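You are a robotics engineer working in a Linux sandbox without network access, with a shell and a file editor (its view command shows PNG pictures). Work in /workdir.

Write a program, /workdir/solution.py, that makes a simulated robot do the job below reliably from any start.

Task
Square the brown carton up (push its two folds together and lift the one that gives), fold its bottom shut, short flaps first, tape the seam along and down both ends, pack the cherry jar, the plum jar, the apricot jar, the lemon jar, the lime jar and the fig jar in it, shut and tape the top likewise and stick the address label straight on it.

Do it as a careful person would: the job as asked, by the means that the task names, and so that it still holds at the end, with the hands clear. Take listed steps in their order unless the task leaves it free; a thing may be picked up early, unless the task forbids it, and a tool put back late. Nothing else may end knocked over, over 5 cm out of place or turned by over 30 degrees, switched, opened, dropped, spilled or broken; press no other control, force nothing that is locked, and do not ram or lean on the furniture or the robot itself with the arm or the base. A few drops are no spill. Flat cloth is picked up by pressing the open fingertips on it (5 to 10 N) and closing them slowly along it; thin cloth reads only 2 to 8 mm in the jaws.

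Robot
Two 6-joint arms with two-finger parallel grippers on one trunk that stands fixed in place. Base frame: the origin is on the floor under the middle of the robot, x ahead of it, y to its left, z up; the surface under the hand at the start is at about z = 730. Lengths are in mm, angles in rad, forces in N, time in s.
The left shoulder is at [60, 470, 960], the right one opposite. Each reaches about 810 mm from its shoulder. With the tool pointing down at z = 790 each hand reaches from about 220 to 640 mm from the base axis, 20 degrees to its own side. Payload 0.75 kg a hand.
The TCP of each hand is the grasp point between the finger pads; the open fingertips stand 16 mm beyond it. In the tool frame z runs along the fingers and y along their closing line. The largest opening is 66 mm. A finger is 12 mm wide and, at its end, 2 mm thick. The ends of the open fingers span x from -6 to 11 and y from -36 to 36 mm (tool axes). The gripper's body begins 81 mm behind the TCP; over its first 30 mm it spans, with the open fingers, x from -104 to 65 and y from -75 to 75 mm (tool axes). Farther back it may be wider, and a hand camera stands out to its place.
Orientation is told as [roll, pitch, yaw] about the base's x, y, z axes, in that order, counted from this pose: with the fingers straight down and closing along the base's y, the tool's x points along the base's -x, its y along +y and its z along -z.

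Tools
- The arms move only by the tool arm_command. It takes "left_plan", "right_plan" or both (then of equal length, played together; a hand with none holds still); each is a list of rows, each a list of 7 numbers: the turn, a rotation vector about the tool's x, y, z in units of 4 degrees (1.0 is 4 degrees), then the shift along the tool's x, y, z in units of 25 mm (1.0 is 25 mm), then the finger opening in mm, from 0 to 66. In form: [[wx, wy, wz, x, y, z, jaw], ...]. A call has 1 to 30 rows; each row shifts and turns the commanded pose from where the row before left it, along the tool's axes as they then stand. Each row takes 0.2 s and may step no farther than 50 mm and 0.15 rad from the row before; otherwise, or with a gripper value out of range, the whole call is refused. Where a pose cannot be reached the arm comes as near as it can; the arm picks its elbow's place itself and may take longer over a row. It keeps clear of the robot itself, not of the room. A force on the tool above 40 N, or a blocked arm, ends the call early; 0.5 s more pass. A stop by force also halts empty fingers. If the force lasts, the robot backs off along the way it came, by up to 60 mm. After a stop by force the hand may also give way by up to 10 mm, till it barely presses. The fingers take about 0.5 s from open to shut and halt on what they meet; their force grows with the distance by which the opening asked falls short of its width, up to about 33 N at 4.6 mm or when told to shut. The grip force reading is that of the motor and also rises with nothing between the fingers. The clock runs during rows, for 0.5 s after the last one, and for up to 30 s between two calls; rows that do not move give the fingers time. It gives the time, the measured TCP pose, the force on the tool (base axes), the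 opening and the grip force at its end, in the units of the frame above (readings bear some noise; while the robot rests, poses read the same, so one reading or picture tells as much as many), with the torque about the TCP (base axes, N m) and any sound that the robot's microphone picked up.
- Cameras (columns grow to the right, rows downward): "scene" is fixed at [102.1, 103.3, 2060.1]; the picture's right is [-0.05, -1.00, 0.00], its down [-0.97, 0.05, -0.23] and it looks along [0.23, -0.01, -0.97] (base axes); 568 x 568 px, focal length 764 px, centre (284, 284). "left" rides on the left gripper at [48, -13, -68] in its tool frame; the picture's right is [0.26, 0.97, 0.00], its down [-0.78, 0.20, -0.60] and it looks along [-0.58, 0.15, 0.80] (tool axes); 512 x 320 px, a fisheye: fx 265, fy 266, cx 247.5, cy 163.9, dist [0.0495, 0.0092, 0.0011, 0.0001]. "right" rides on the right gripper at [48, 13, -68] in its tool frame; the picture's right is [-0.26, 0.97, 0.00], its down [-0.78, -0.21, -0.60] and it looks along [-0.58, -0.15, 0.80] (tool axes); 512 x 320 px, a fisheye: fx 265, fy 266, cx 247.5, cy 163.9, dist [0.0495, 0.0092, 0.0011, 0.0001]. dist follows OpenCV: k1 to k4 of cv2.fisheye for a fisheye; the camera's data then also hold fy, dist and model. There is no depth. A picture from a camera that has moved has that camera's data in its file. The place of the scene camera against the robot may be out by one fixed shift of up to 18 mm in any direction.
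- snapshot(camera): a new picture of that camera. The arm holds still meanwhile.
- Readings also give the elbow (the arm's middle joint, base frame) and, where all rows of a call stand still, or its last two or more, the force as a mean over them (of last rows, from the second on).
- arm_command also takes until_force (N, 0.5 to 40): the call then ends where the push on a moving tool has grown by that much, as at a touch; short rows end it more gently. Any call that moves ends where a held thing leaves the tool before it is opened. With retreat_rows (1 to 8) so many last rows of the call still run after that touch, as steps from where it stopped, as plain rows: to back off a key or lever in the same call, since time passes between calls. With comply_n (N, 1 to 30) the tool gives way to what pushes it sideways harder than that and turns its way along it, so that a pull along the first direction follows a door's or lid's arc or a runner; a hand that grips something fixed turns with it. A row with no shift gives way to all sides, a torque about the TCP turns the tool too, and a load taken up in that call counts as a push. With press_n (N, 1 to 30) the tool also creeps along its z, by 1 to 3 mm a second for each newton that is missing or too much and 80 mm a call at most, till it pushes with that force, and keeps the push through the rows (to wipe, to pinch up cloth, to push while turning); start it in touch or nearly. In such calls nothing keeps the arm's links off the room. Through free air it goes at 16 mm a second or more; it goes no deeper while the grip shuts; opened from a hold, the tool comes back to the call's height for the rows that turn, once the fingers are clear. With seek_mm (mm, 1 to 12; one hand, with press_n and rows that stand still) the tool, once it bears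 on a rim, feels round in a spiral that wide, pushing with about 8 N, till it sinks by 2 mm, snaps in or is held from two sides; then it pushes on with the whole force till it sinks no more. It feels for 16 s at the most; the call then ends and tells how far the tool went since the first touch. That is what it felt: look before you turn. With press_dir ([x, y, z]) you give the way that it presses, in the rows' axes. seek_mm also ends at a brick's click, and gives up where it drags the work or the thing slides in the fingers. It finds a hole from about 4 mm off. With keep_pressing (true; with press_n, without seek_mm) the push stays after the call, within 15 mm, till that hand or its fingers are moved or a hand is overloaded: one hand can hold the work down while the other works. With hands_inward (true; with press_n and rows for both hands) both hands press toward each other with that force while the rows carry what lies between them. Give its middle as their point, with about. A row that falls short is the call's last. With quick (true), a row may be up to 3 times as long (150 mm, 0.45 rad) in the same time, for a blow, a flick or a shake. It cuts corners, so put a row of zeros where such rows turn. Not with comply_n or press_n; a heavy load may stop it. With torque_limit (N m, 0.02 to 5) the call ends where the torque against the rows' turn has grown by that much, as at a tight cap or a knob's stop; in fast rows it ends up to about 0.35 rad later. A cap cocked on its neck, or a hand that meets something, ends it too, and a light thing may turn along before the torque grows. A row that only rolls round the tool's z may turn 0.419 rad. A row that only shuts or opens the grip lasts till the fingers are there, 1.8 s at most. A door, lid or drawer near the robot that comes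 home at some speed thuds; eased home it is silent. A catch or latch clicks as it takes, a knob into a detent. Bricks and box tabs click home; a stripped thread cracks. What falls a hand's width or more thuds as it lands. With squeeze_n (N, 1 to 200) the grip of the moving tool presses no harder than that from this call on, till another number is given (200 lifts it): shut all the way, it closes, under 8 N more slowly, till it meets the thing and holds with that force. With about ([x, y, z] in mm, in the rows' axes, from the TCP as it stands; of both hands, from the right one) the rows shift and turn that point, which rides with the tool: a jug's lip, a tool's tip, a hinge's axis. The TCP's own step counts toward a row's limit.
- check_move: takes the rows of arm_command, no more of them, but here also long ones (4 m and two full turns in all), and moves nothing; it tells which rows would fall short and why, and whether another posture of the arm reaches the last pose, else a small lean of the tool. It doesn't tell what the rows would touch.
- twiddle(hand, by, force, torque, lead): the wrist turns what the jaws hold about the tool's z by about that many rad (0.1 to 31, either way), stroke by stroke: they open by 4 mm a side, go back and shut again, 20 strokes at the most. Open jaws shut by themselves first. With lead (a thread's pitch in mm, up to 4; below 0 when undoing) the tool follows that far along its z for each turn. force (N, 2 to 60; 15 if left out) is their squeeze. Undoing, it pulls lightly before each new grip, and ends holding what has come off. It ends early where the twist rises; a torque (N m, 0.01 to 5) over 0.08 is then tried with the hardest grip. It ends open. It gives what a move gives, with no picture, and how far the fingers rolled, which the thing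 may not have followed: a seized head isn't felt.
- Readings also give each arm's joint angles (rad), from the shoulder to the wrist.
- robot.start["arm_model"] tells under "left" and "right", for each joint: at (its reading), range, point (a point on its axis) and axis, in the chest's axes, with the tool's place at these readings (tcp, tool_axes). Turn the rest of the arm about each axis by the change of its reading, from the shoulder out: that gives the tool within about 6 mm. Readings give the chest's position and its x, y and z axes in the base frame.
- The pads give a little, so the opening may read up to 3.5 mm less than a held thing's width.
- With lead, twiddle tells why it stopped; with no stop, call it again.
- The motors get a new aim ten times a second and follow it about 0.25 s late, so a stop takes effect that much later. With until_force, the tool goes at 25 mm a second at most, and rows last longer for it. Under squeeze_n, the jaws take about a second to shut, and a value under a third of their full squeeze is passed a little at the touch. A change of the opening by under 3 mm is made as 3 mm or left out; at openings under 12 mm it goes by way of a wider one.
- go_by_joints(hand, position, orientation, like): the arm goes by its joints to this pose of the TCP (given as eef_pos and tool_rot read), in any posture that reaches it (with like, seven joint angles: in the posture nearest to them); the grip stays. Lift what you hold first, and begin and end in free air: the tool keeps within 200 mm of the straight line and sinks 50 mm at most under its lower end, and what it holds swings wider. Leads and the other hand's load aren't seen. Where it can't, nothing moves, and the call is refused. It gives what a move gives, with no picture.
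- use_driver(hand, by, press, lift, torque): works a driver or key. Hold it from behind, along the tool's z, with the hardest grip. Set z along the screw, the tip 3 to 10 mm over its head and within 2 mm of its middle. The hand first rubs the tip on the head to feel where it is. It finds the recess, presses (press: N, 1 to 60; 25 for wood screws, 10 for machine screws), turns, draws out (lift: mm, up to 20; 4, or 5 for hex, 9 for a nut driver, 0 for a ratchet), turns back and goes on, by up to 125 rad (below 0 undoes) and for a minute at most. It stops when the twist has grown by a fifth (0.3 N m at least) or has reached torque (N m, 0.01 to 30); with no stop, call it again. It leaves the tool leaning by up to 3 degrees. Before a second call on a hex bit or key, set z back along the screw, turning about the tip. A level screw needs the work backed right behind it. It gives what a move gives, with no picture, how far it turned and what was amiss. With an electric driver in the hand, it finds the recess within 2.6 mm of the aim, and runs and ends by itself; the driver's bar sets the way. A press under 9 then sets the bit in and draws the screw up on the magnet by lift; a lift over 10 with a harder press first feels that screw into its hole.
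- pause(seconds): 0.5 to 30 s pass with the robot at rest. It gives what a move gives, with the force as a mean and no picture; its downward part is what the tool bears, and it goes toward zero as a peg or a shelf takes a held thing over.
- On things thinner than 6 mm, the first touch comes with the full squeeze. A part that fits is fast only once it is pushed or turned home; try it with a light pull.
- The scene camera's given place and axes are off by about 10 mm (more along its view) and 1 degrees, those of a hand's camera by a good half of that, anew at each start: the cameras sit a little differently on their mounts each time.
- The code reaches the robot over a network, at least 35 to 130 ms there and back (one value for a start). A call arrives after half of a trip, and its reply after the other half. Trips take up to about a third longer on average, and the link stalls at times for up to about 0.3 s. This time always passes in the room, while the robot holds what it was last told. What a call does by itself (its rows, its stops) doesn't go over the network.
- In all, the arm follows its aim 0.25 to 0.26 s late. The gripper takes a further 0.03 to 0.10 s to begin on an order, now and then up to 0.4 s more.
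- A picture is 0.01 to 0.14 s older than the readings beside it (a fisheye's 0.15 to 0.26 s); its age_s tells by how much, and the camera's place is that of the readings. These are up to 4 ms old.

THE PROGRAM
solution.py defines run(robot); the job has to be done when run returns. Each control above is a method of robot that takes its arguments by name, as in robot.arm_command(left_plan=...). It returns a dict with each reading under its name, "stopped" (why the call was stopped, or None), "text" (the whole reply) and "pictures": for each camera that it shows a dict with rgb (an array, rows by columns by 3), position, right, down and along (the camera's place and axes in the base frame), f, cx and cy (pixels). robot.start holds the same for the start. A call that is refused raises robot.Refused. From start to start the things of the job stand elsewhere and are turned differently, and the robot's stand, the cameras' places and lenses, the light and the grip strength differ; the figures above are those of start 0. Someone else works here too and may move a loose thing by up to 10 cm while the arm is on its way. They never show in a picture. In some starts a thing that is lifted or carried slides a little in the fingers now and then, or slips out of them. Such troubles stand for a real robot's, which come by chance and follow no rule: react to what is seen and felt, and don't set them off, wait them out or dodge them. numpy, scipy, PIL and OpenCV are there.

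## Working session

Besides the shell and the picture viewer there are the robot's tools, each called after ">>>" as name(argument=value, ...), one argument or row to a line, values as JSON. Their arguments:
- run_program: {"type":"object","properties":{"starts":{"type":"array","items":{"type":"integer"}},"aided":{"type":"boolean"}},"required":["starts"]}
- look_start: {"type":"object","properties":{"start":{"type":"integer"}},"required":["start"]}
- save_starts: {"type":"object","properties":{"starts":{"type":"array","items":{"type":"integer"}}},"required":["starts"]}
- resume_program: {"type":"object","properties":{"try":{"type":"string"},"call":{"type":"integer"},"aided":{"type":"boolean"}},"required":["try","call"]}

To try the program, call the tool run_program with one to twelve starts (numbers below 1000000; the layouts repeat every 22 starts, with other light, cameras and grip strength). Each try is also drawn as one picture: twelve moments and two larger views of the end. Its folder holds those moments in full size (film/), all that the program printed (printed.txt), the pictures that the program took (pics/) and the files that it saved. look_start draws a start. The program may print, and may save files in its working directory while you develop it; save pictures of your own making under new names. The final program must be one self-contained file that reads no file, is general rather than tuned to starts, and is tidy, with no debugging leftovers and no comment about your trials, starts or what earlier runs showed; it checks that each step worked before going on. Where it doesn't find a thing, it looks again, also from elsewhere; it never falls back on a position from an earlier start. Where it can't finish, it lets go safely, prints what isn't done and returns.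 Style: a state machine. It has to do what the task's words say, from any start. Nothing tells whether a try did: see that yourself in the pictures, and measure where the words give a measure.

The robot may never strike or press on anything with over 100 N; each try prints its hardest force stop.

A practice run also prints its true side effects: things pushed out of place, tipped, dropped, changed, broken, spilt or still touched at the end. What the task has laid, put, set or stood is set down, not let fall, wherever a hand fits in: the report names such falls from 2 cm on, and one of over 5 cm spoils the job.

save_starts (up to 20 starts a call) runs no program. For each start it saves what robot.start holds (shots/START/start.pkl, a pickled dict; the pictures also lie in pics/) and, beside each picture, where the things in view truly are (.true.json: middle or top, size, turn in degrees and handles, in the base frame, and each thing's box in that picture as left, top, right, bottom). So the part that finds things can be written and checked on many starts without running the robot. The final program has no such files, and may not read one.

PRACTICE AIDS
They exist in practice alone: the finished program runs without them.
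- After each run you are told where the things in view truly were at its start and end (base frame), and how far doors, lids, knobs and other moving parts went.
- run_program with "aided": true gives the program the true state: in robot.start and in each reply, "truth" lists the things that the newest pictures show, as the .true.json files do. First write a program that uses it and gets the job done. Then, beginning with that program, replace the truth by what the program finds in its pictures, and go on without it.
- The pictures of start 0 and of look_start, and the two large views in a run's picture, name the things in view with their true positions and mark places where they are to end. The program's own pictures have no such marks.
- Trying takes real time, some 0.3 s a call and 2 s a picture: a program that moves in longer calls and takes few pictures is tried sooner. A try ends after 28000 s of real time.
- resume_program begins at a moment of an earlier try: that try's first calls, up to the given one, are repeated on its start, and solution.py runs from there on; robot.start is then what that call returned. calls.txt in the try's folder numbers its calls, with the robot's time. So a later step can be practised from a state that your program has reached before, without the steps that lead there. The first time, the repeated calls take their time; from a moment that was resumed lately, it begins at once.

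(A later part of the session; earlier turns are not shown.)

>>> run_program(
  starts=[44,45,47,51,53,55,56,61,62,63,64,65],
  aided=true,
)

```text
start 44: the program ran to its end; ended at 1013 s after 676 calls; force stops 0; side effects: none; picture: runs/100_start44/film.png
truly, at the start (base frame, mm): cherry jar middle [352.0, -91.0, 753.0], turned 42.0 degrees; brown carton inside top [357.0, 255.0, 808.0], turned -90.0 degrees; plum jar middle [296.0, -181.0, 753.0], turned 144.0 degrees; apricot jar middle [512.0, -121.0, 753.0], turned -179.0 degrees; lemon jar middle [577.0, 97.0, 753.0], turned -28.0 degrees; lime jar middle [504.0, -38.0, 753.0], turned -81.0 degrees; fig jar middle [438.0, -191.0, 753.0], turned 176.0 degrees; address label middle [624.0, -114.0, 805.0], turned -76.0 degrees; brown carton back wall middle [406.0, 105.0, 741.0], turned to 178.0 degrees (shut 90.0, open 0.0); brown carton back bottom flap middle [312.0, 105.0, 741.0], turned to 0.0 degrees (shut 90.0, open 0.0); brown carton right wall middle [406.0, 75.0, 734.0], turned to 2.0 degrees (shut 90.0, open 0.0); brown carton right bottom flap middle [316.0, 75.0, 734.0], turned to -0.0 degrees (shut 90.0, open 0.0); brown carton left wall middle [407.0, 285.0, 738.0], turned to 2.0 degrees (shut 90.0, open 0.0); brown carton front bottom flap middle [313.0, 255.0, 732.0], turned to 0.0 degrees (shut 90.0, open 0.0); brown carton back top flap middle [500.0, 105.0, 741.0], turned to 0.0 degrees (shut 90.0, open 0.0); brown carton left bottom flap middle [317.0, 285.0, 738.0], turned to 0.0 degrees (shut 90.0, open 0.0)
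truly, at the end (base frame, mm): brown carton middle [283.0, 64.0, 787.0], turned 44.0 degrees; cherry jar middle [318.0, 28.0, 757.0], turned -101.0 degrees; brown carton inside top [337.0, 9.0, 738.0], turned 44.0 degrees; plum jar middle [353.0, -15.0, 756.0], turned -105.0 degrees; apricot jar middle [540.0, -37.0, 753.0], turned 178.0 degrees; lemon jar middle [361.0, 70.0, 760.0], turned 105.0 degrees; lime jar middle [397.0, 30.0, 760.0], turned -48.0 degrees; fig jar middle [276.0, -11.0, 760.0], turned 146.0 degrees; address label middle [624.0, -114.0, 805.0], turned -76.0 degrees; growing cup middle [295.0, -335.0, 752.0], turned -90.0 degrees; brown carton front top flap middle [265.0, 83.0, 871.0], turned to -42.8 degrees (shut 90.0, open 0.0); chives name plate middle [280.0, -435.0, 754.0], turned -90.0 degrees; brown carton left top flap middle [241.0, -83.0, 867.0], turned to -43.0 degrees (shut 90.0, open 0.0); growing cup middle [385.0, -335.0, 752.0], turned -90.0 degrees; brown carton right top flap middle [432.0, 101.0, 867.0], turned to -42.6 degrees (shut 90.0, open 0.0); thyme name plate middle [280.0, -510.0, 754.0], turned -90.0 degrees
truly, parts that move: brown carton back wall turns from 90 (shut) to 0 (open) degrees: 178 at the start, 45 to 178 on the way, 90.2 at the end; brown carton back bottom flap turns from 90 (shut) to 0 (open) degrees: 0 at the start, -11.3 to 90.4 on the way, 90 at the end; brown carton right wall turns from 90 (shut) to 0 (open) degrees: 2 at the start, 2 to 90.5 on the way, 89.8 at the end; brown carton right bottom flap turns from 90 (shut) to 0 (open) degrees: -0 at the start, -0.6 to 136.4 on the way, 89.8 at the end; brown carton left wall turns from 90 (shut) to 0 (open) degrees: 2 at the start, 2 to 135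 on the way, 89.8 at the end; brown carton front bottom flap turns from 90 (shut) to 0 (open) degrees: 0 at the start, -1.5 to 90.4 on the way, 90.1 at the end; brown carton back top flap turns from 90 (shut) to 0 (open) degrees: 0 at the start, -85.2 to 1.3 on the way, -42.6 at the end; brown carton left bottom flap turns from 90 (shut) to 0 (open) degrees: 0 at the start, 0 to 138.3 on the way, 89.8 at the end
uncover: the apricot jar is out of reach
uncover: the apricot jar is out of reach
uncover: the apricot jar is out of reach
uncover: the apricot jar is out of reach
Stopped at 'uncover'. Not done: pack the apricot jar, tape the top, stick the label on

start 45: the program ran to its end; ended at 1370 s after 888 calls; force stops 0; side effects: none; picture: runs/100_start45/film.png
truly, at the start (base frame, mm): cherry jar middle [369.0, -183.0, 753.0], turned -166.0 degrees; brown carton inside top [354.0, 252.0, 808.0], turned -98.0 degrees; plum jar middle [276.0, -180.0, 753.0], turned -146.0 degrees; apricot jar middle [588.0, -264.0, 753.0], turned -96.0 degrees; lemon jar middle [346.0, -39.0, 753.0], turned 119.0 degrees; lime jar middle [628.0, 62.0, 753.0], turned -9.0 degrees; fig jar middle [490.0, -48.0, 753.0], turned -12.0 degrees; address label middle [583.0, -122.0, 805.0], turned -90.0 degrees; brown carton back wall middle [383.0, 97.0, 741.0], turned to 178.0 degrees (shut 90.0, open 0.0); brown carton left wall middle [407.0, 275.0, 738.0], turned to 2.0 degrees (shut 90.0, open 0.0); brown carton front bottom flap middle [310.0, 258.0, 732.0], turned to 0.0 degrees (shut 90.0, open 0.0); brown carton back bottom flap middle [290.0, 109.0, 741.0], turned to 0.0 degrees (shut 90.0, open 0.0); brown carton left bottom flap middle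 [318.0, 287.0, 738.0], turned to 0.0 degrees (shut 90.0, open 0.0); brown carton right wall middle [379.0, 67.0, 734.0], turned to 2.0 degrees (shut 90.0, open 0.0); brown carton front top flap middle [496.0, 232.0, 732.0], turned to 0.0 degrees (shut 90.0, open 0.0); brown carton left top flap middle [496.0, 263.0, 738.0], turned to 0.0 degrees (shut 90.0, open 0.0)
truly, at the end (base frame, mm): brown carton middle [316.0, 96.0, 787.0], turned 38.0 degrees; address label middle [388.0, 4.0, 845.0], turned -53.0 degrees; growing cup middle [295.0, -335.0, 752.0], turned -90.0 degrees; chives name plate middle [280.0, -435.0, 754.0], turned -90.0 degrees; growing cup middle [385.0, -335.0, 752.0], turned -90.0 degrees; brown carton front top flap middle [340.0, 66.0, 843.0], turned to 90.1 degrees (shut 90.0, open 0.0); thyme name plate middle [280.0, -510.0, 754.0], turned -90.0 degrees; growing cup middle [475.0, -335.0, 752.0], turned -90.0 degrees; brown carton right top flap middle [418.0, 78.0, 839.0], turned to 90.0 degrees (shut 90.0, open 0.0); label rack middle [280.0, -510.0, 738.0], turned -90.0 degrees; red tape gun middle [412.0, 495.0, 759.0], turned 10.0 degrees; brown carton left top flap middle [310.0, -7.0, 839.0], turned to 90.0 degrees (shut 90.0, open 0.0); planter trough middle [396.0, -540.0, 761.0], turned -90.0 degrees; basil name plate middle [280.0, -585.0, 754.0], turned -90.0 degrees; brown carton right wall middle [448.0, 102.0, 787.0], turned to 89.7 degrees (shut 90.0, open 0.0); brown carton left wall middle [281.0, -31.0, 787.0], turned to 89.7 degrees (shut 90.0, open 0.0)
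truly, parts that move: brown carton back wall turns from 90 (shut) to 0 (open) degrees: 178 at the start, 45 to 178 on the way, 90.3 at the end; brown carton left wall turns from 90 (shut) to 0 (open) degrees: 2 at the start, 2 to 135 on the way, 89.7 at the end; brown carton front bottom flap turns from 90 (shut) to 0 (open) degrees: 0 at the start, -1.7 to 90.4 on the way, 90 at the end; brown carton back bottom flap turns from 90 (shut) to 0 (open) degrees: 0 at the start, -10.3 to 90.4 on the way, 90 at the end; brown carton left bottom flap turns from 90 (shut) to 0 (open) degrees: 0 at the start, 0 to 138.1 on the way, 89.7 at the end; brown carton right wall turns from 90 (shut) to 0 (open) degrees: 2 at the start, 2 to 135 on the way, 89.7 at the end; brown carton front top flap turns from 90 (shut) to 0 (open) degrees: 0 at the start, -82.8 to 90.3 on the way, 90.1 at the end; brown carton left top flap turns from 90 (shut) to 0 (open) degrees: 0 at the start, -89.5 to 131.9 on the way, 90 at the end
The carton is packed, taped and labelled.

start 47: the program ran to its end; ended at 1360 s after 839 calls; force stops 1, the hardest at 42 N; side effects: none; picture: runs/100_start47/film.png
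truly, at the start (base frame, mm): cherry jar middle [279.0, 0.0, 753.0], turned -156.0 degrees; brown carton inside top [398.0, 341.0, 808.0], turned -103.0 degrees; plum jar middle [320.0, -181.0, 753.0], turned 152.0 degrees; apricot jar middle [592.0, 182.0, 753.0], turned 25.0 degrees; lemon jar middle [371.0, -8.0, 753.0], turned 23.0 degrees; lime jar middle [478.0, 18.0, 753.0], turned -12.0 degrees; fig jar middle [509.0, -189.0, 753.0], turned 67.0 degrees; address label middle [626.0, -113.0, 805.0], turned -71.0 degrees; growing cup middle [385.0, -285.0, 752.0], turned -90.0 degrees; growing cup middle [295.0, -285.0, 752.0], turned -90.0 degrees; brown carton back bottom flap middle [322.0, 205.0, 741.0], turned to 0.0 degrees (shut 90.0, open 0.0); brown carton back wall middle [413.0, 184.0, 741.0], turned to 178.0 degrees (shut 90.0, open 0.0); brown carton right bottom flap middle [319.0, 174.0, 734.0], turned to -0.0 degrees (shut 90.0, open 0.0); growing cup middle [475.0, -285.0, 752.0], turned -90.0 degrees; brown carton right wall middle [406.0, 154.0, 734.0], turned to 2.0 degrees (shut 90.0, open 0.0); brown carton back top flap middle [505.0, 163.0, 741.0], turned to 0.0 degrees (shut 90.0, open 0.0)
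truly, at the end (base frame, mm): brown carton middle [302.0, 92.0, 787.0], turned 39.0 degrees; address label middle [369.0, 6.0, 845.0], turned -51.0 degrees; growing cup middle [295.0, -285.0, 752.0], turned -90.0 degrees; chives name plate middle [280.0, -385.0, 754.0], turned -90.0 degrees; growing cup middle [385.0, -285.0, 752.0], turned -90.0 degrees; thyme name plate middle [280.0, -460.0, 754.0], turned -90.0 degrees; label rack middle [280.0, -460.0, 738.0], turned -90.0 degrees; brown carton front top flap middle [326.0, 63.0, 843.0], turned to 90.2 degrees (shut 90.0, open 0.0); basil name plate middle [280.0, -535.0, 754.0], turned -90.0 degrees; brown carton right top flap middle [404.0, 76.0, 839.0], turned to 90.0 degrees (shut 90.0, open 0.0); growing cup middle [475.0, -285.0, 752.0], turned -90.0 degrees; planter trough middle [396.0, -490.0, 761.0], turned -90.0 degrees; brown carton left top flap middle [298.0, -11.0, 839.0], turned to 90.0 degrees (shut 90.0, open 0.0); brown carton right wall middle [434.0, 101.0, 787.0], turned to 89.8 degrees (shut 90.0, open 0.0); brown carton left wall middle [268.0, -35.0, 787.0], turned to 89.8 degrees (shut 90.0, open 0.0); dipstick middle [280.0, -625.0, 770.0], turned -90.0 degrees
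truly, parts that move: brown carton back bottom flap turns from 90 (shut) to 0 (open) degrees: 0 at the start, -9.7 to 90.3 on the way, 90 at the end; brown carton back wall turns from 90 (shut) to 0 (open) degrees: 178 at the start, 45 to 178 on the way, 90.2 at the end; brown carton right bottom flap turns from 90 (shut) to 0 (open) degrees: -0 at the start, -0 to 136.5 on the way, 89.7 at the end; brown carton right wall turns from 90 (shut) to 0 (open) degrees: 2 at the start, 2 to 135 on the way, 89.8 at the end; brown carton back top flap turns from 90 (shut) to 0 (open) degrees: 0 at the start, -83.4 to 90.3 on the way, 90.3 at the end; brown carton left bottom flap turns from 90 (shut) to 0 (open) degrees: 0 at the start, -0.4 to 137.6 on the way, 89.7 at the end; brown carton front bottom flap turns from 90 (shut) to 0 (open) degrees: 0 at the start, -1.5 to 90.3 on the way, 90 at the end; brown carton left top flap turns from 90 (shut) to 0 (open) degrees: 0 at the start, -87.5 to 124.4 on the way, 90 at the end
fetch_gun: a move was cut short: stopped in row 6 (left hand): the force on the tool passed its limit at 42 N (the readings are from after the stop); the commanded pose is now the measured one
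The carton is packed, taped and labelled.

start 51: the program ran to its end; ended at 1350 s after 813 calls; force stops 1, the hardest at 40 N; side effects: none; picture: runs/100_start51/film.png
truly, at the start (base frame, mm): cherry jar middle [342.0, -253.0, 753.0], turned 133.0 degrees; brown carton inside top [338.0, 264.0, 808.0], turned -115.0 degrees; plum jar middle [524.0, -87.0, 753.0], turned -131.0 degrees; apricot jar middle [569.0, 183.0, 753.0], turned 28.0 degrees; lemon jar middle [442.0, -199.0, 753.0], turned -32.0 degrees; lime jar middle [577.0, -4.0, 753.0], turned 88.0 degrees; fig jar middle [388.0, -88.0, 753.0], turned 173.0 degrees; address label middle [629.0, -173.0, 805.0], turned -81.0 degrees; brown carton back wall middle [320.0, 107.0, 741.0], turned to 178.0 degrees (shut 90.0, open 0.0); brown carton right wall middle [307.0, 80.0, 734.0], turned to 2.0 degrees (shut 90.0, open 0.0); brown carton back top flap middle [405.0, 67.0, 741.0], turned to 0.0 degrees (shut 90.0, open 0.0); brown carton back bottom flap middle [235.0, 147.0, 741.0], turned to 0.0 degrees (shut 90.0, open 0.0); brown carton right top flap middle [389.0, 42.0, 734.0], turned to -0.0 degrees (shut 90.0, open 0.0); brown carton right bottom flap middle [225.0, 118.0, 734.0], turned to -0.0 degrees (shut 90.0, open 0.0); brown carton left wall middle [396.0, 270.0, 738.0], turned to 2.0 degrees (shut 90.0, open 0.0); growing cup middle [295.0, -335.0, 752.0], turned -90.0 degrees
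truly, at the end (base frame, mm): brown carton middle [311.0, 95.0, 787.0], turned 38.0 degrees; address label middle [377.0, 3.0, 845.0], turned -53.0 degrees; growing cup middle [295.0, -335.0, 752.0], turned -90.0 degrees; chives name plate middle [280.0, -435.0, 754.0], turned -90.0 degrees; growing cup middle [385.0, -335.0, 752.0], turned -90.0 degrees; thyme name plate middle [280.0, -510.0, 754.0], turned -90.0 degrees; brown carton front top flap middle [334.0, 65.0, 843.0], turned to 90.1 degrees (shut 90.0, open 0.0); growing cup middle [475.0, -335.0, 752.0], turned -90.0 degrees; label rack middle [280.0, -510.0, 738.0], turned -90.0 degrees; brown carton right top flap middle [413.0, 77.0, 839.0], turned to 89.9 degrees (shut 90.0, open 0.0); basil name plate middle [280.0, -585.0, 754.0], turned -90.0 degrees; planter trough middle [396.0, -540.0, 761.0], turned -90.0 degrees; brown carton left top flap middle [304.0, -8.0, 839.0], turned to 89.9 degrees (shut 90.0, open 0.0); brown carton right wall middle [443.0, 100.0, 787.0], turned to 89.7 degrees (shut 90.0, open 0.0); red tape gun middle [465.0, 488.0, 759.0], turned 5.0 degrees; brown carton left wall middle [275.0, -31.0, 787.0], turned to 89.7 degrees (shut 90.0, open 0.0)
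truly, parts that move: brown carton back wall turns from 90 (shut) to 0 (open) degrees: 178 at the start, 45 to 178 on the way, 90.3 at the end; brown carton right wall turns from 90 (shut) to 0 (open) degrees: 2 at the start, 2 to 135 on the way, 89.7 at the end; brown carton back top flap turns from 90 (shut) to 0 (open) degrees: 0 at the start, -85.7 to 90.3 on the way, 90.2 at the end; brown carton back bottom flap turns from 90 (shut) to 0 (open) degrees: 0 at the start, -6.6 to 90.3 on the way, 90 at the end; brown carton right top flap turns from 90 (shut) to 0 (open) degrees: -0 at the start, -86.2 to 136.3 on the way, 89.9 at the end; brown carton right bottom flap turns from 90 (shut) to 0 (open) degrees: -0 at the start, -0 to 137.2 on the way, 89.7 at the end; brown carton left wall turns from 90 (shut) to 0 (open) degrees: 2 at the start, 2 to 135 on the way, 89.7 at the end; brown carton left bottom flap turns from 90 (shut) to 0 (open) degrees: 0 at the start, 0 to 137.6 on the way, 89.7 at the end
fetch_gun: a move was cut short: stopped in row 6 (left hand): the force on the tool passed its limit at 40 N (the readings are from after the stop); the commanded pose is now the measured one
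The carton is packed, taped and labelled.

start 53: the program ran to its end; ended at 598 s after 382 calls; force stops 1, the hardest at 40 N; side effects: pc gun is still touched; picture: runs/100_start53/film.png
truly, at the start (base frame, mm): cherry jar middle [307.0, -33.0, 753.0], turned -11.0 degrees; brown carton inside top [269.0, 248.0, 808.0], turned -92.0 degrees; plum jar middle [582.0, 7.0, 753.0], turned 52.0 degrees; apricot jar middle [467.0, -52.0, 753.0], turned -68.0 degrees; lemon jar middle [431.0, -196.0, 753.0], turned 116.0 degrees; lime jar middle [571.0, 174.0, 753.0], turned -161.0 degrees; fig jar middle [326.0, -169.0, 753.0], turned -70.0 degrees; address label middle [549.0, -195.0, 805.0], turned -78.0 degrees; brown carton back wall middle [313.0, 96.0, 741.0], turned to 178.0 degrees (shut 90.0, open 0.0); brown carton back top flap middle [407.0, 93.0, 741.0], turned to 0.0 degrees (shut 90.0, open 0.0); brown carton back bottom flap middle [220.0, 99.0, 741.0], turned to 0.0 degrees (shut 90.0, open 0.0); brown carton right bottom flap middle [222.0, 69.0, 734.0], turned to -0.0 degrees (shut 90.0, open 0.0); brown carton left wall middle [319.0, 276.0, 738.0], turned to 2.0 degrees (shut 90.0, open 0.0); brown carton front top flap middle [412.0, 243.0, 732.0], turned to 0.0 degrees (shut 90.0, open 0.0); brown carton left top flap middle [409.0, 273.0, 738.0], turned to 0.0 degrees (shut 90.0, open 0.0); brown carton front bottom flap middle [224.0, 249.0, 732.0], turned to 0.0 degrees (shut 90.0, open 0.0)
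truly, at the end (base frame, mm): brown carton middle [292.0, 106.0, 861.0], turned -141.0 degrees; cherry jar middle [370.0, -229.0, 753.0], turned -26.0 degrees; brown carton inside top [340.0, 47.0, 911.0], turned -141.0 degrees; plum jar middle [562.0, 91.0, 753.0], turned 48.0 degrees; apricot jar middle [475.0, -126.0, 753.0], turned -7.0 degrees; lemon jar middle [431.0, -196.0, 753.0], turned 116.0 degrees; lime jar middle [571.0, 174.0, 753.0], turned -161.0 degrees; fig jar middle [281.0, -216.0, 753.0], turned -70.0 degrees; address label middle [549.0, -195.0, 805.0], turned -78.0 degrees; red tape gun middle [374.0, 301.0, 1285.0], turned -145.0 degrees; growing cup middle [295.0, -335.0, 752.0], turned -90.0 degrees; chives name plate middle [280.0, -435.0, 754.0], turned -90.0 degrees; growing cup middle [385.0, -335.0, 752.0], turned -90.0 degrees; thyme name plate middle [280.0, -510.0, 754.0], turned -90.0 degrees; growing cup middle [475.0, -335.0, 752.0], turned -90.0 degrees; label rack middle [280.0, -510.0, 738.0], turned -90.0 degrees
truly, parts that move: brown carton back wall turns from 90 (shut) to 0 (open) degrees: 178 at the start, 45 to 178 on the way, 90.2 at the end; brown carton back top flap turns from 90 (shut) to 0 (open) degrees: 0 at the start, 0 to 0 on the way, 0 at the end; brown carton back bottom flap turns from 90 (shut) to 0 (open) degrees: 0 at the start, -10.4 to 90.3 on the way, 90.3 at the end; brown carton right bottom flap turns from 90 (shut) to 0 (open) degrees: -0 at the start, -0.9 to 136 on the way, 90 at the end; brown carton left wall turns from 90 (shut) to 0 (open) degrees: 2 at the start, 2 to 135 on the way, 89.8 at the end; brown carton front top flap turns from 90 (shut) to 0 (open) degrees: 0 at the start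, 0 to 0.4 on the way, 0.4 at the end; brown carton left top flap turns from 90 (shut) to 0 (open) degrees: 0 at the start, 0 to 0 on the way, 0 at the end; brown carton front bottom flap turns from 90 (shut) to 0 (open) degrees: 0 at the start, -10.1 to 90.4 on the way, 90.2 at the end
slide: a move was cut short: stopped in row 3 (left hand): the force on the tool passed its limit at 40 N (the readings are from after the stop); the commanded pose is now the measured one
return_gun: the left hand has no way to work at [420. 473. 909.]
return_gun: the left hand has no way to work at [420. 473. 909.]
return_gun: the left hand has no way to work at [420. 473. 909.]
return_gun: the left hand has no way to work at [420. 473. 909.]
return_gun: the left hand has no way to work at [420. 473. 909.]
return_gun: the left hand has no way to work at [420. 473. 909.]
stopped return_gun

start 55: the program ran to its end; ended at 545 s after 337 calls; force stops 0; side effects: pc gun is still touched; picture: runs/100_start55/film.png
truly, at the start (base frame, mm): cherry jar middle [319.0, -229.0, 753.0], turned -160.0 degrees; brown carton inside top [385.0, 246.0, 808.0], turned -107.0 degrees; plum jar middle [434.0, -59.0, 753.0], turned -48.0 degrees; apricot jar middle [450.0, -246.0, 753.0], turned 56.0 degrees; lemon jar middle [351.0, -125.0, 753.0], turned 82.0 degrees; lime jar middle [520.0, -129.0, 753.0], turned 166.0 degrees; fig jar middle [620.0, 127.0, 753.0], turned 95.0 degrees; address label middle [625.0, -188.0, 805.0], turned -87.0 degrees; brown carton back bottom flap middle [298.0, 116.0, 741.0], turned to 0.0 degrees (shut 90.0, open 0.0); brown carton back wall middle [387.0, 88.0, 741.0], turned to 178.0 degrees (shut 90.0, open 0.0); brown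 carton right bottom flap middle [292.0, 86.0, 734.0], turned to -0.0 degrees (shut 90.0, open 0.0); brown carton right wall middle [378.0, 59.0, 734.0], turned to 2.0 degrees (shut 90.0, open 0.0); brown carton back top flap middle [477.0, 60.0, 741.0], turned to 0.0 degrees (shut 90.0, open 0.0); brown carton front bottom flap middle [343.0, 259.0, 732.0], turned to 0.0 degrees (shut 90.0, open 0.0); brown carton left bottom flap middle [355.0, 287.0, 738.0], turned to 0.0 degrees (shut 90.0, open 0.0); brown carton left wall middle [441.0, 260.0, 738.0], turned to 2.0 degrees (shut 90.0, open 0.0)
truly, at the end (base frame, mm): brown carton middle [297.0, 107.0, 861.0], turned -143.0 degrees; cherry jar middle [319.0, -229.0, 753.0], turned -160.0 degrees; brown carton inside top [344.0, 46.0, 911.0], turned -143.0 degrees; plum jar middle [519.0, -225.0, 753.0], turned -63.0 degrees; apricot jar middle [450.0, -246.0, 753.0], turned 56.0 degrees; lemon jar middle [414.0, -183.0, 753.0], turned 83.0 degrees; lime jar middle [520.0, -129.0, 753.0], turned 166.0 degrees; fig jar middle [620.0, 127.0, 753.0], turned 95.0 degrees; address label middle [625.0, -188.0, 805.0], turned -87.0 degrees; red tape gun middle [396.0, 310.0, 1295.0], turned -141.0 degrees; growing cup middle [345.0, -335.0, 752.0], turned -90.0 degrees; chives name plate middle [330.0, -435.0, 754.0], turned -90.0 degrees; growing cup middle [435.0, -335.0, 752.0], turned -90.0 degrees; thyme name plate middle [330.0, -510.0, 754.0], turned -90.0 degrees; label rack middle [330.0, -510.0, 738.0], turned -90.0 degrees; brown carton right bottom flap middle [289.0, 4.0, 913.0], turned to 90.0 degrees (shut 90.0, open 0.0)
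truly, parts that move: brown carton back bottom flap turns from 90 (shut) to 0 (open) degrees: 0 at the start, -10.2 to 90.3 on the way, 90.3 at the end; brown carton back wall turns from 90 (shut) to 0 (open) degrees: 178 at the start, 45 to 178 on the way, 90.2 at the end; brown carton right bottom flap turns from 90 (shut) to 0 (open) degrees: -0 at the start, -0 to 136.3 on the way, 90 at the end; brown carton right wall turns from 90 (shut) to 0 (open) degrees: 2 at the start, 2 to 135 on the way, 89.7 at the end; brown carton back top flap turns from 90 (shut) to 0 (open) degrees: 0 at the start, 0 to 2.8 on the way, 2.6 at the end; brown carton front bottom flap turns from 90 (shut) to 0 (open) degrees: 0 at the start, -3.9 to 90.3 on the way, 90.2 at the end; brown carton left bottom flap turns from 90 (shut) to 0 (open) degrees: 0 at the start, 0 to 136.9 on the way, 90 at the end; brown carton left wall turns from 90 (shut) to 0 (open) degrees: 2 at the start, 2 to 135 on the way, 89.8 at the end
fetch_gun: the hand does not get down to the handle
return_gun: the left hand has no way to work at [482. 474. 911.]
return_gun: the left hand has no way to work at [482. 474. 911.]
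return_gun: the left hand has no way to work at [482. 474. 911.]
return_gun: the left hand has no way to work at [482. 474. 911.]
return_gun: the left hand has no way to work at [482. 474. 911.]
return_gun: the left hand has no way to work at [482. 474. 911.]
stopped return_gun

start 56: the program ran to its end; ended at 1293 s after 785 calls; force stops 0; side effects: none; picture: runs/100_start56/film.png
truly, at the start (base frame, mm): cherry jar middle [289.0, -95.0, 753.0], turned -71.0 degrees; brown carton inside top [330.0, 270.0, 808.0], turned -90.0 degrees; plum jar middle [324.0, -228.0, 753.0], turned -83.0 degrees; apricot jar middle [552.0, 14.0, 753.0], turned 120.0 degrees; lemon jar middle [362.0, -156.0, 753.0], turned 167.0 degrees; lime jar middle [571.0, 153.0, 753.0], turned -119.0 degrees; fig jar middle [569.0, -225.0, 753.0], turned -146.0 degrees; address label middle [610.0, -110.0, 805.0], turned -90.0 degrees; brown carton back bottom flap middle [286.0, 120.0, 741.0], turned to 0.0 degrees (shut 90.0, open 0.0); brown carton back wall middle [380.0, 120.0, 741.0], turned to 178.0 degrees (shut 90.0, open 0.0); brown carton right bottom flap middle [290.0, 90.0, 734.0], turned to -0.0 degrees (shut 90.0, open 0.0); brown carton right wall middle [380.0, 90.0, 734.0], turned to 2.0 degrees (shut 90.0, open 0.0); brown carton back top flap middle [474.0, 120.0, 741.0], turned to 0.0 degrees (shut 90.0, open 0.0); brown carton front bottom flap middle [286.0, 270.0, 732.0], turned to 0.0 degrees (shut 90.0, open 0.0); brown carton left bottom flap middle [290.0, 300.0, 738.0], turned to 0.0 degrees (shut 90.0, open 0.0); brown carton left wall middle [380.0, 300.0, 738.0], turned to 2.0 degrees (shut 90.0, open 0.0)
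truly, at the end (base frame, mm): brown carton middle [318.0, 92.0, 787.0], turned 38.0 degrees; address label middle [387.0, 1.0, 845.0], turned -54.0 degrees; growing cup middle [295.0, -335.0, 752.0], turned -90.0 degrees; chives name plate middle [280.0, -435.0, 754.0], turned -90.0 degrees; growing cup middle [385.0, -335.0, 752.0], turned -90.0 degrees; thyme name plate middle [280.0, -510.0, 754.0], turned -90.0 degrees; brown carton front top flap middle [341.0, 62.0, 843.0], turned to 90.1 degrees (shut 90.0, open 0.0); growing cup middle [475.0, -335.0, 752.0], turned -90.0 degrees; label rack middle [280.0, -510.0, 738.0], turned -90.0 degrees; brown carton right top flap middle [419.0, 73.0, 839.0], turned to 90.0 degrees (shut 90.0, open 0.0); red tape gun middle [427.0, 494.0, 759.0], turned 8.0 degrees; planter trough middle [396.0, -540.0, 761.0], turned -90.0 degrees; basil name plate middle [280.0, -585.0, 754.0], turned -90.0 degrees; brown carton left top flap middle [310.0, -11.0, 839.0], turned to 90.0 degrees (shut 90.0, open 0.0); brown carton right wall middle [449.0, 96.0, 787.0], turned to 89.8 degrees (shut 90.0, open 0.0); brown carton left wall middle [280.0, -34.0, 787.0], turned to 89.8 degrees (shut 90.0, open 0.0)
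truly, parts that move: brown carton back bottom flap turns from 90 (shut) to 0 (open) degrees: 0 at the start, -10.2 to 90.4 on the way, 90 at the end; brown carton back wall turns from 90 (shut) to 0 (open) degrees: 178 at the start, 45 to 178 on the way, 90.2 at the end; brown carton right bottom flap turns from 90 (shut) to 0 (open) degrees: -0 at the start, -0 to 136.9 on the way, 89.7 at the end; brown carton right wall turns from 90 (shut) to 0 (open) degrees: 2 at the start, 2 to 135 on the way, 89.8 at the end; brown carton back top flap turns from 90 (shut) to 0 (open) degrees: 0 at the start, -80.3 to 90.3 on the way, 90.3 at the end; brown carton front bottom flap turns from 90 (shut) to 0 (open) degrees: 0 at the start, -1.8 to 90.4 on the way, 90 at the end; brown carton left bottom flap turns from 90 (shut) to 0 (open) degrees: 0 at the start, 0 to 136.8 on the way, 89.7 at the end; brown carton left wall turns from 90 (shut) to 0 (open) degrees: 2 at the start, 2 to 135 on the way, 89.8 at the end
The carton is packed, taped and labelled.

start 61: the program ran to its end; ended at 1405 s after 859 calls; force stops 0; side effects: none; picture: runs/100_start61/film.png
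truly, at the start (base frame, mm): cherry jar middle [418.0, -88.0, 753.0], turned 130.0 degrees; brown carton inside top [340.0, 272.0, 808.0], turned -110.0 degrees; plum jar middle [543.0, -253.0, 753.0], turned 118.0 degrees; apricot jar middle [280.0, -159.0, 753.0], turned -110.0 degrees; lemon jar middle [325.0, -53.0, 753.0], turned 105.0 degrees; lime jar middle [574.0, 104.0, 753.0], turned 24.0 degrees; fig jar middle [414.0, -245.0, 753.0], turned -93.0 degrees; address label middle [571.0, -32.0, 805.0], turned -90.0 degrees; brown carton back wall middle [335.0, 114.0, 741.0], turned to 178.0 degrees (shut 90.0, open 0.0); brown carton back bottom flap middle [247.0, 146.0, 741.0], turned to 0.0 degrees (shut 90.0, open 0.0); brown carton right wall middle [325.0, 85.0, 734.0], turned to 2.0 degrees (shut 90.0, open 0.0); growing cup middle [295.0, -335.0, 752.0], turned -90.0 degrees; brown carton right top flap middle [410.0, 55.0, 734.0], turned to -0.0 degrees (shut 90.0, open 0.0); growing cup middle [385.0, -335.0, 752.0], turned -90.0 degrees; brown carton right bottom flap middle [241.0, 116.0, 734.0], turned to -0.0 degrees (shut 90.0, open 0.0); brown carton back top flap middle [424.0, 82.0, 741.0], turned to 0.0 degrees (shut 90.0, open 0.0)
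truly, at the end (base frame, mm): brown carton middle [313.0, 102.0, 787.0], turned 38.0 degrees; address label middle [371.0, 18.0, 845.0], turned -49.0 degrees; growing cup middle [295.0, -335.0, 752.0], turned -90.0 degrees; chives name plate middle [280.0, -435.0, 754.0], turned -90.0 degrees; growing cup middle [385.0, -335.0, 752.0], turned -90.0 degrees; brown carton front top flap middle [336.0, 72.0, 843.0], turned to 90.1 degrees (shut 90.0, open 0.0); thyme name plate middle [280.0, -510.0, 754.0], turned -90.0 degrees; growing cup middle [475.0, -335.0, 752.0], turned -90.0 degrees; brown carton right top flap middle [415.0, 84.0, 839.0], turned to 90.0 degrees (shut 90.0, open 0.0); label rack middle [280.0, -510.0, 738.0], turned -90.0 degrees; basil name plate middle [280.0, -585.0, 754.0], turned -90.0 degrees; planter trough middle [396.0, -540.0, 761.0], turned -90.0 degrees; brown carton right wall middle [445.0, 107.0, 787.0], turned to 89.8 degrees (shut 90.0, open 0.0); brown carton left top flap middle [306.0, 0.0, 839.0], turned to 90.0 degrees (shut 90.0, open 0.0); brown carton back top flap middle [384.0, 11.0, 843.0], turned to 90.3 degrees (shut 90.0, open 0.0); red tape gun middle [489.0, 479.0, 759.0], turned -8.0 degrees
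truly, parts that move: brown carton back wall turns from 90 (shut) to 0 (open) degrees: 178 at the start, 45 to 178 on the way, 90.2 at the end; brown carton back bottom flap turns from 90 (shut) to 0 (open) degrees: 0 at the start, -10 to 90.3 on the way, 90 at the end; brown carton right wall turns from 90 (shut) to 0 (open) degrees: 2 at the start, 2 to 135 on the way, 89.8 at the end; brown carton right top flap turns from 90 (shut) to 0 (open) degrees: -0 at the start, -86.6 to 136.3 on the way, 90 at the end; brown carton right bottom flap turns from 90 (shut) to 0 (open) degrees: -0 at the start, -0 to 136.8 on the way, 89.7 at the end; brown carton back top flap turns from 90 (shut) to 0 (open) degrees: 0 at the start, -84.4 to 90.3 on the way, 90.3 at the end; brown carton left bottom flap turns from 90 (shut) to 0 (open) degrees: 0 at the start, 0 to 137.9 on the way, 89.7 at the end; brown carton front bottom flap turns from 90 (shut) to 0 (open) degrees: 0 at the start, -1.8 to 90.3 on the way, 90 at the end
The carton is packed, taped and labelled.

start 62: the program ran to its end; ended at 592 s after 379 calls; force stops 0; side effects: none; picture: runs/100_start62/film.png
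truly, at the start (base frame, mm): cherry jar middle [584.0, -3.0, 753.0], turned -49.0 degrees; brown carton inside top [330.0, 270.0, 808.0], turned -90.0 degrees; plum jar middle [468.0, -208.0, 753.0], turned 152.0 degrees; apricot jar middle [565.0, 170.0, 753.0], turned 78.0 degrees; lemon jar middle [396.0, -168.0, 753.0], turned 94.0 degrees; lime jar middle [400.0, -88.0, 753.0], turned 53.0 degrees; fig jar middle [252.0, -159.0, 753.0], turned 94.0 degrees; address label middle [610.0, -110.0, 805.0], turned -90.0 degrees; brown carton back wall middle [380.0, 120.0, 741.0], turned to 178.0 degrees (shut 90.0, open 0.0); brown carton left wall middle [380.0, 300.0, 738.0], turned to 2.0 degrees (shut 90.0, open 0.0); brown carton back bottom flap middle [286.0, 120.0, 741.0], turned to 0.0 degrees (shut 90.0, open 0.0); brown carton front bottom flap middle [286.0, 270.0, 732.0], turned to 0.0 degrees (shut 90.0, open 0.0); brown carton left bottom flap middle [290.0, 300.0, 738.0], turned to 0.0 degrees (shut 90.0, open 0.0); brown carton right wall middle [380.0, 90.0, 734.0], turned to 2.0 degrees (shut 90.0, open 0.0); brown carton back top flap middle [474.0, 120.0, 741.0], turned to 0.0 degrees (shut 90.0, open 0.0); brown carton right bottom flap middle [290.0, 90.0, 734.0], turned to -0.0 degrees (shut 90.0, open 0.0)
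truly, at the end (base frame, mm): brown carton middle [291.0, 110.0, 861.0], turned -138.0 degrees; cherry jar middle [629.0, 229.0, 753.0], turned -78.0 degrees; brown carton inside top [343.0, 53.0, 911.0], turned -138.0 degrees; plum jar middle [468.0, -208.0, 753.0], turned 152.0 degrees; apricot jar middle [565.0, 170.0, 753.0], turned 78.0 degrees; lemon jar middle [396.0, -168.0, 753.0], turned 94.0 degrees; lime jar middle [480.0, -121.0, 753.0], turned 52.0 degrees; fig jar middle [252.0, -159.0, 753.0], turned 94.0 degrees; address label middle [610.0, -110.0, 805.0], turned -90.0 degrees; brown carton front bottom flap middle [317.0, 81.0, 917.0], turned to 90.3 degrees (shut 90.0, open 0.0); growing cup middle [295.0, -335.0, 752.0], turned -90.0 degrees; brown carton left bottom flap middle [393.0, 99.0, 913.0], turned to 90.0 degrees (shut 90.0, open 0.0); chives name plate middle [280.0, -435.0, 754.0], turned -90.0 degrees; growing cup middle [385.0, -335.0, 752.0], turned -90.0 degrees; brown carton left wall middle [422.0, 124.0, 861.0], turned to 89.6 degrees (shut 90.0, open 0.0); thyme name plate middle [280.0, -510.0, 754.0], turned -90.0 degrees
truly, parts that move: brown carton back wall turns from 90 (shut) to 0 (open) degrees: 178 at the start, 45 to 178 on the way, 90.4 at the end; brown carton left wall turns from 90 (shut) to 0 (open) degrees: 2 at the start, 2 to 135 on the way, 89.6 at the end; brown carton back bottom flap turns from 90 (shut) to 0 (open) degrees: 0 at the start, -10.7 to 90.4 on the way, 90.3 at the end; brown carton front bottom flap turns from 90 (shut) to 0 (open) degrees: 0 at the start, -4.1 to 90.5 on the way, 90.3 at the end; brown carton left bottom flap turns from 90 (shut) to 0 (open) degrees: 0 at the start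, -0.1 to 138 on the way, 90 at the end; brown carton right wall turns from 90 (shut) to 0 (open) degrees: 2 at the start, 2 to 135 on the way, 89.6 at the end; brown carton back top flap turns from 90 (shut) to 0 (open) degrees: 0 at the start, 0 to 0 on the way, 0 at the end; brown carton right bottom flap turns from 90 (shut) to 0 (open) degrees: -0 at the start, -0 to 136.1 on the way, 90 at the end
flip: the right hand has no way to work at [435. -47. 933.]
flip: the right hand has no way to work at [435. -47. 933.]
flip: the right hand has no way to work at [435. -47. 933.]
flip: the right hand has no way to work at [434. -47. 933.]
Stopped at 'flip'. Not done: pack the cherry jar, pack the plum jar, pack the apricot jar, pack the lemon jar, pack the lime jar, pack the fig jar, tape the top, stick the label on

start 63: the program ran to its end; ended at 1406 s after 893 calls; force stops 0; side effects: none; picture: runs/100_start63/film.png
truly, at the start (base frame, mm): cherry jar middle [300.0, -108.0, 753.0], turned 153.0 degrees; brown carton inside top [330.0, 270.0, 808.0], turned -90.0 degrees; plum jar middle [393.0, -59.0, 753.0], turned -167.0 degrees; apricot jar middle [550.0, 119.0, 753.0], turned 85.0 degrees; lemon jar middle [487.0, -130.0, 753.0], turned -70.0 degrees; lime jar middle [436.0, -221.0, 753.0], turned 150.0 degrees; fig jar middle [579.0, 29.0, 753.0], turned 177.0 degrees; address label middle [610.0, -110.0, 805.0], turned -90.0 degrees; brown carton back wall middle [380.0, 120.0, 741.0], turned to 178.0 degrees (shut 90.0, open 0.0); brown carton right wall middle [380.0, 90.0, 734.0], turned to 2.0 degrees (shut 90.0, open 0.0); brown carton back bottom flap middle [286.0, 120.0, 741.0], turned to 0.0 degrees (shut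 90.0, open 0.0); brown carton back top flap middle [474.0, 120.0, 741.0], turned to 0.0 degrees (shut 90.0, open 0.0); brown carton left wall middle [380.0, 300.0, 738.0], turned to 2.0 degrees (shut 90.0, open 0.0); brown carton right bottom flap middle [290.0, 90.0, 734.0], turned to -0.0 degrees (shut 90.0, open 0.0); brown carton front bottom flap middle [286.0, 270.0, 732.0], turned to 0.0 degrees (shut 90.0, open 0.0); brown carton front top flap middle [474.0, 270.0, 732.0], turned to 0.0 degrees (shut 90.0, open 0.0)
truly, at the end (base frame, mm): brown carton middle [310.0, 95.0, 787.0], turned 36.0 degrees; address label middle [374.0, 2.0, 845.0], turned -56.0 degrees; growing cup middle [295.0, -335.0, 752.0], turned -90.0 degrees; chives name plate middle [280.0, -435.0, 754.0], turned -90.0 degrees; growing cup middle [385.0, -335.0, 752.0], turned -90.0 degrees; brown carton front top flap middle [332.0, 64.0, 843.0], turned to 90.2 degrees (shut 90.0, open 0.0); thyme name plate middle [280.0, -510.0, 754.0], turned -90.0 degrees; growing cup middle [475.0, -335.0, 752.0], turned -90.0 degrees; brown carton right top flap middle [411.0, 73.0, 839.0], turned to 89.9 degrees (shut 90.0, open 0.0); label rack middle [280.0, -510.0, 738.0], turned -90.0 degrees; red tape gun middle [423.0, 494.0, 759.0], turned 9.0 degrees; planter trough middle [396.0, -540.0, 761.0], turned -90.0 degrees; basil name plate middle [280.0, -585.0, 754.0], turned -90.0 degrees; brown carton right wall middle [441.0, 96.0, 787.0], turned to 89.7 degrees (shut 90.0, open 0.0); brown carton left top flap middle [299.0, -7.0, 839.0], turned to 89.9 degrees (shut 90.0, open 0.0); brown carton back top flap middle [378.0, 2.0, 843.0], turned to 90.2 degrees (shut 90.0, open 0.0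)
truly, parts that move: brown carton back wall turns from 90 (shut) to 0 (open) degrees: 178 at the start, 45 to 178 on the way, 90.3 at the end; brown carton right wall turns from 90 (shut) to 0 (open) degrees: 2 at the start, 2 to 135 on the way, 89.7 at the end; brown carton back bottom flap turns from 90 (shut) to 0 (open) degrees: 0 at the start, -10.6 to 90.3 on the way, 90 at the end; brown carton back top flap turns from 90 (shut) to 0 (open) degrees: 0 at the start, -84.5 to 90.3 on the way, 90.2 at the end; brown carton left wall turns from 90 (shut) to 0 (open) degrees: 2 at the start, 2 to 135 on the way, 89.7 at the end; brown carton right bottom flap turns from 90 (shut) to 0 (open) degrees: -0 at the start, -0 to 136.5 on the way, 89.7 at the end; brown carton front bottom flap turns from 90 (shut) to 0 (open) degrees: 0 at the start, -8.9 to 90.3 on the way, 90 at the end; brown carton front top flap turns from 90 (shut) to 0 (open) degrees: 0 at the start, -86.1 to 90.3 on the way, 90.2 at the end
The carton is packed, taped and labelled.

start 64: the program ran to its end; ended at 1412 s after 902 calls; force stops 1, the hardest at 40 N; side effects: pc gun is still touched; picture: runs/100_start64/film.png
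truly, at the start (base frame, mm): cherry jar middle [564.0, 21.0, 753.0], turned 46.0 degrees; brown carton inside top [330.0, 270.0, 808.0], turned -90.0 degrees; plum jar middle [357.0, -172.0, 753.0], turned 70.0 degrees; apricot jar middle [513.0, -232.0, 753.0], turned 7.0 degrees; lemon jar middle [426.0, -59.0, 753.0], turned -49.0 degrees; lime jar middle [589.0, 105.0, 753.0], turned -149.0 degrees; fig jar middle [326.0, -69.0, 753.0], turned 108.0 degrees; address label middle [610.0, -110.0, 805.0], turned -90.0 degrees; brown carton back wall middle [380.0, 120.0, 741.0], turned to 178.0 degrees (shut 90.0, open 0.0); brown carton back top flap middle [474.0, 120.0, 741.0], turned to 0.0 degrees (shut 90.0, open 0.0); brown carton right wall middle [380.0, 90.0, 734.0], turned to 2.0 degrees (shut 90.0, open 0.0); brown carton back bottom flap middle [286.0, 120.0, 741.0], turned to 0.0 degrees (shut 90.0, open 0.0); brown carton left wall middle [380.0, 300.0, 738.0], turned to 2.0 degrees (shut 90.0, open 0.0); brown carton right bottom flap middle [290.0, 90.0, 734.0], turned to -0.0 degrees (shut 90.0, open 0.0); brown carton front top flap middle [474.0, 270.0, 732.0], turned to 0.0 degrees (shut 90.0, open 0.0); brown carton left top flap middle [470.0, 300.0, 738.0], turned to 0.0 degrees (shut 90.0, open 0.0)
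truly, at the end (base frame, mm): brown carton middle [317.0, 91.0, 787.0], turned 36.0 degrees; address label middle [610.0, -110.0, 805.0], turned -90.0 degrees; red tape gun middle [359.0, 292.0, 1271.0], turned -153.0 degrees; growing cup middle [295.0, -335.0, 752.0], turned -90.0 degrees; chives name plate middle [280.0, -435.0, 754.0], turned -90.0 degrees; growing cup middle [385.0, -335.0, 752.0], turned -90.0 degrees; thyme name plate middle [280.0, -510.0, 754.0], turned -90.0 degrees; label rack middle [280.0, -510.0, 738.0], turned -90.0 degrees; growing cup middle [475.0, -335.0, 752.0], turned -90.0 degrees; basil name plate middle [280.0, -585.0, 754.0], turned -90.0 degrees; planter trough middle [396.0, -540.0, 761.0], turned -90.0 degrees; brown carton left top flap middle [307.0, -11.0, 839.0], turned to 90.0 degrees (shut 90.0, open 0.0); brown carton left wall middle [276.0, -34.0, 787.0], turned to 89.8 degrees (shut 90.0, open 0.0); dipstick middle [280.0, -675.0, 770.0], turned -90.0 degrees; brown carton back top flap middle [385.0, -2.0, 843.0], turned to 90.3 degrees (shut 90.0, open 0.0); brown carton back wall middle [408.0, -33.0, 787.0], turned to 90.2 degrees (shut 90.0, open 0.0)
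truly, parts that move: brown carton back wall turns from 90 (shut) to 0 (open) degrees: 178 at the start, 45 to 178 on the way, 90.2 at the end; brown carton back top flap turns from 90 (shut) to 0 (open) degrees: 0 at the start, -84.9 to 90.3 on the way, 90.3 at the end; brown carton right wall turns from 90 (shut) to 0 (open) degrees: 2 at the start, 2 to 135 on the way, 89.8 at the end; brown carton back bottom flap turns from 90 (shut) to 0 (open) degrees: 0 at the start, -6.5 to 90.4 on the way, 90 at the end; brown carton left wall turns from 90 (shut) to 0 (open) degrees: 2 at the start, 2 to 135 on the way, 89.8 at the end; brown carton right bottom flap turns from 90 (shut) to 0 (open) degrees: -0 at the start, -2 to 136.2 on the way, 89.7 at the end; brown carton front top flap turns from 90 (shut) to 0 (open) degrees: 0 at the start, -81.4 to 90.4 on the way, 90.2 at the end; brown carton left top flap turns from 90 (shut) to 0 (open) degrees: 0 at the start, -88.5 to 136.3 on the way, 90 at the end
return_gun: a move was cut short: stopped in row 23 (left hand): the held thing left the tool; the commanded pose is now the measured one
return_gun: the left hand has no way to work at [419. 370. 909.]
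return_gun: the left hand has no way to work at [419. 370. 909.]
return_gun: the left hand has no way to work at [419. 370. 909.]
return_gun: the left hand has no way to work at [419. 370. 909.]
return_gun: the left hand has no way to work at [419. 370. 909.]
return_gun: the left hand has no way to work at [419. 370. 909.]
stopped return_gun

start 65: the program ran to its end; ended at 342 s after 230 calls; force stops 0; side effects: none; picture: runs/100_start65/film.png
truly, at the start (base frame, mm): cherry jar middle [667.0, 264.0, 753.0], turned 72.0 degrees; brown carton inside top [401.0, 392.0, 808.0], turned -74.0 degrees; plum jar middle [319.0, -48.0, 753.0], turned -109.0 degrees; apricot jar middle [450.0, 70.0, 753.0], turned -41.0 degrees; lemon jar middle [429.0, -90.0, 753.0], turned -21.0 degrees; lime jar middle [531.0, 67.0, 753.0], turned -178.0 degrees; fig jar middle [526.0, -95.0, 753.0], turned 76.0 degrees; address label middle [639.0, 68.0, 805.0], turned -109.0 degrees; growing cup middle [345.0, -185.0, 752.0], turned -90.0 degrees; growing cup middle [435.0, -185.0, 752.0], turned -90.0 degrees; brown carton left wall middle [441.0, 435.0, 738.0], turned to 2.0 degrees (shut 90.0, open 0.0); brown carton left bottom flap middle [354.0, 410.0, 738.0], turned to 0.0 degrees (shut 90.0, open 0.0); brown carton front bottom flap middle [359.0, 380.0, 732.0], turned to 0.0 degrees (shut 90.0, open 0.0); brown carton left top flap middle [528.0, 459.0, 738.0], turned to 0.0 degrees (shut 90.0, open 0.0); brown carton back wall middle [489.0, 261.0, 741.0], turned to 178.0 degrees (shut 90.0, open 0.0); brown carton front top flap middle [540.0, 431.0, 732.0], turned to 0.0 degrees (shut 90.0, open 0.0)
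truly, at the end (base frame, mm): brown carton middle [375.0, 231.0, 732.0], turned -45.0 degrees; cherry jar middle [667.0, 264.0, 753.0], turned 72.0 degrees; brown carton inside top [340.0, 195.0, 808.0], turned -45.0 degrees; plum jar middle [652.0, -278.0, 753.0], turned -138.0 degrees; apricot jar middle [450.0, -105.0, 753.0], turned 3.0 degrees; lemon jar middle [595.0, -160.0, 753.0], turned -35.0 degrees; lime jar middle [645.0, 377.0, 753.0], turned -149.0 degrees; fig jar middle [526.0, -95.0, 753.0], turned 76.0 degrees; address label middle [639.0, 68.0, 805.0], turned -109.0 degrees; thyme name plate middle [330.0, -360.0, 754.0], turned -90.0 degrees; chives name plate middle [330.0, -285.0, 754.0], turned -90.0 degrees; basil name plate middle [330.0, -435.0, 754.0], turned -90.0 degrees; label rack middle [330.0, -360.0, 738.0], turned -90.0 degrees; dipstick middle [330.0, -525.0, 770.0], turned -90.0 degrees; brown carton left wall middle [354.0, 252.0, 738.0], turned to 2.0 degrees (shut 90.0, open 0.0); brown carton left top flap middle [417.0, 316.0, 738.0], turned to 0.0 degrees (shut 90.0, open 0.0)
truly, parts that move: brown carton left wall turns from 90 (shut) to 0 (open) degrees: 2 at the start, 2 to 2 on the way, 2 at the end; brown carton left bottom flap turns from 90 (shut) to 0 (open) degrees: 0 at the start, 0 to 0 on the way, 0 at the end; brown carton front bottom flap turns from 90 (shut) to 0 (open) degrees: 0 at the start, 0 to 0.2 on the way, 0.2 at the end; brown carton left top flap turns from 90 (shut) to 0 (open) degrees: 0 at the start, 0 to 0 on the way, 0 at the end; brown carton back wall turns from 90 (shut) to 0 (open) degrees: 178 at the start, 178 to 178 on the way, 178 at the end; brown carton front top flap turns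 from 90 (shut) to 0 (open) degrees: 0 at the start, 0 to 0.1 on the way, 0.1 at the end; brown carton back bottom flap turns from 90 (shut) to 0 (open) degrees: 0 at the start, 0 to 0 on the way, 0 at the end; brown carton right bottom flap turns from 90 (shut) to 0 (open) degrees: -0 at the start, -0 to -0 on the way, 0 at the end
slide: the left hand has no way to work at [327. 280. 814.]
slide: the left hand has no way to work at [326. 280. 814.]
slide: the left hand has no way to work at [328. 280. 813.]
slide: the left hand has no way to work at [328. 280. 813.]
slide: the left hand has no way to work at [329. 278. 812.]
Stopped at 'slide'. Not done: tape the bottom, pack the cherry jar, pack the plum jar, pack the apricot jar, pack the lemon jar, pack the lime jar, pack the fig jar, tape the top, stick the label on
```

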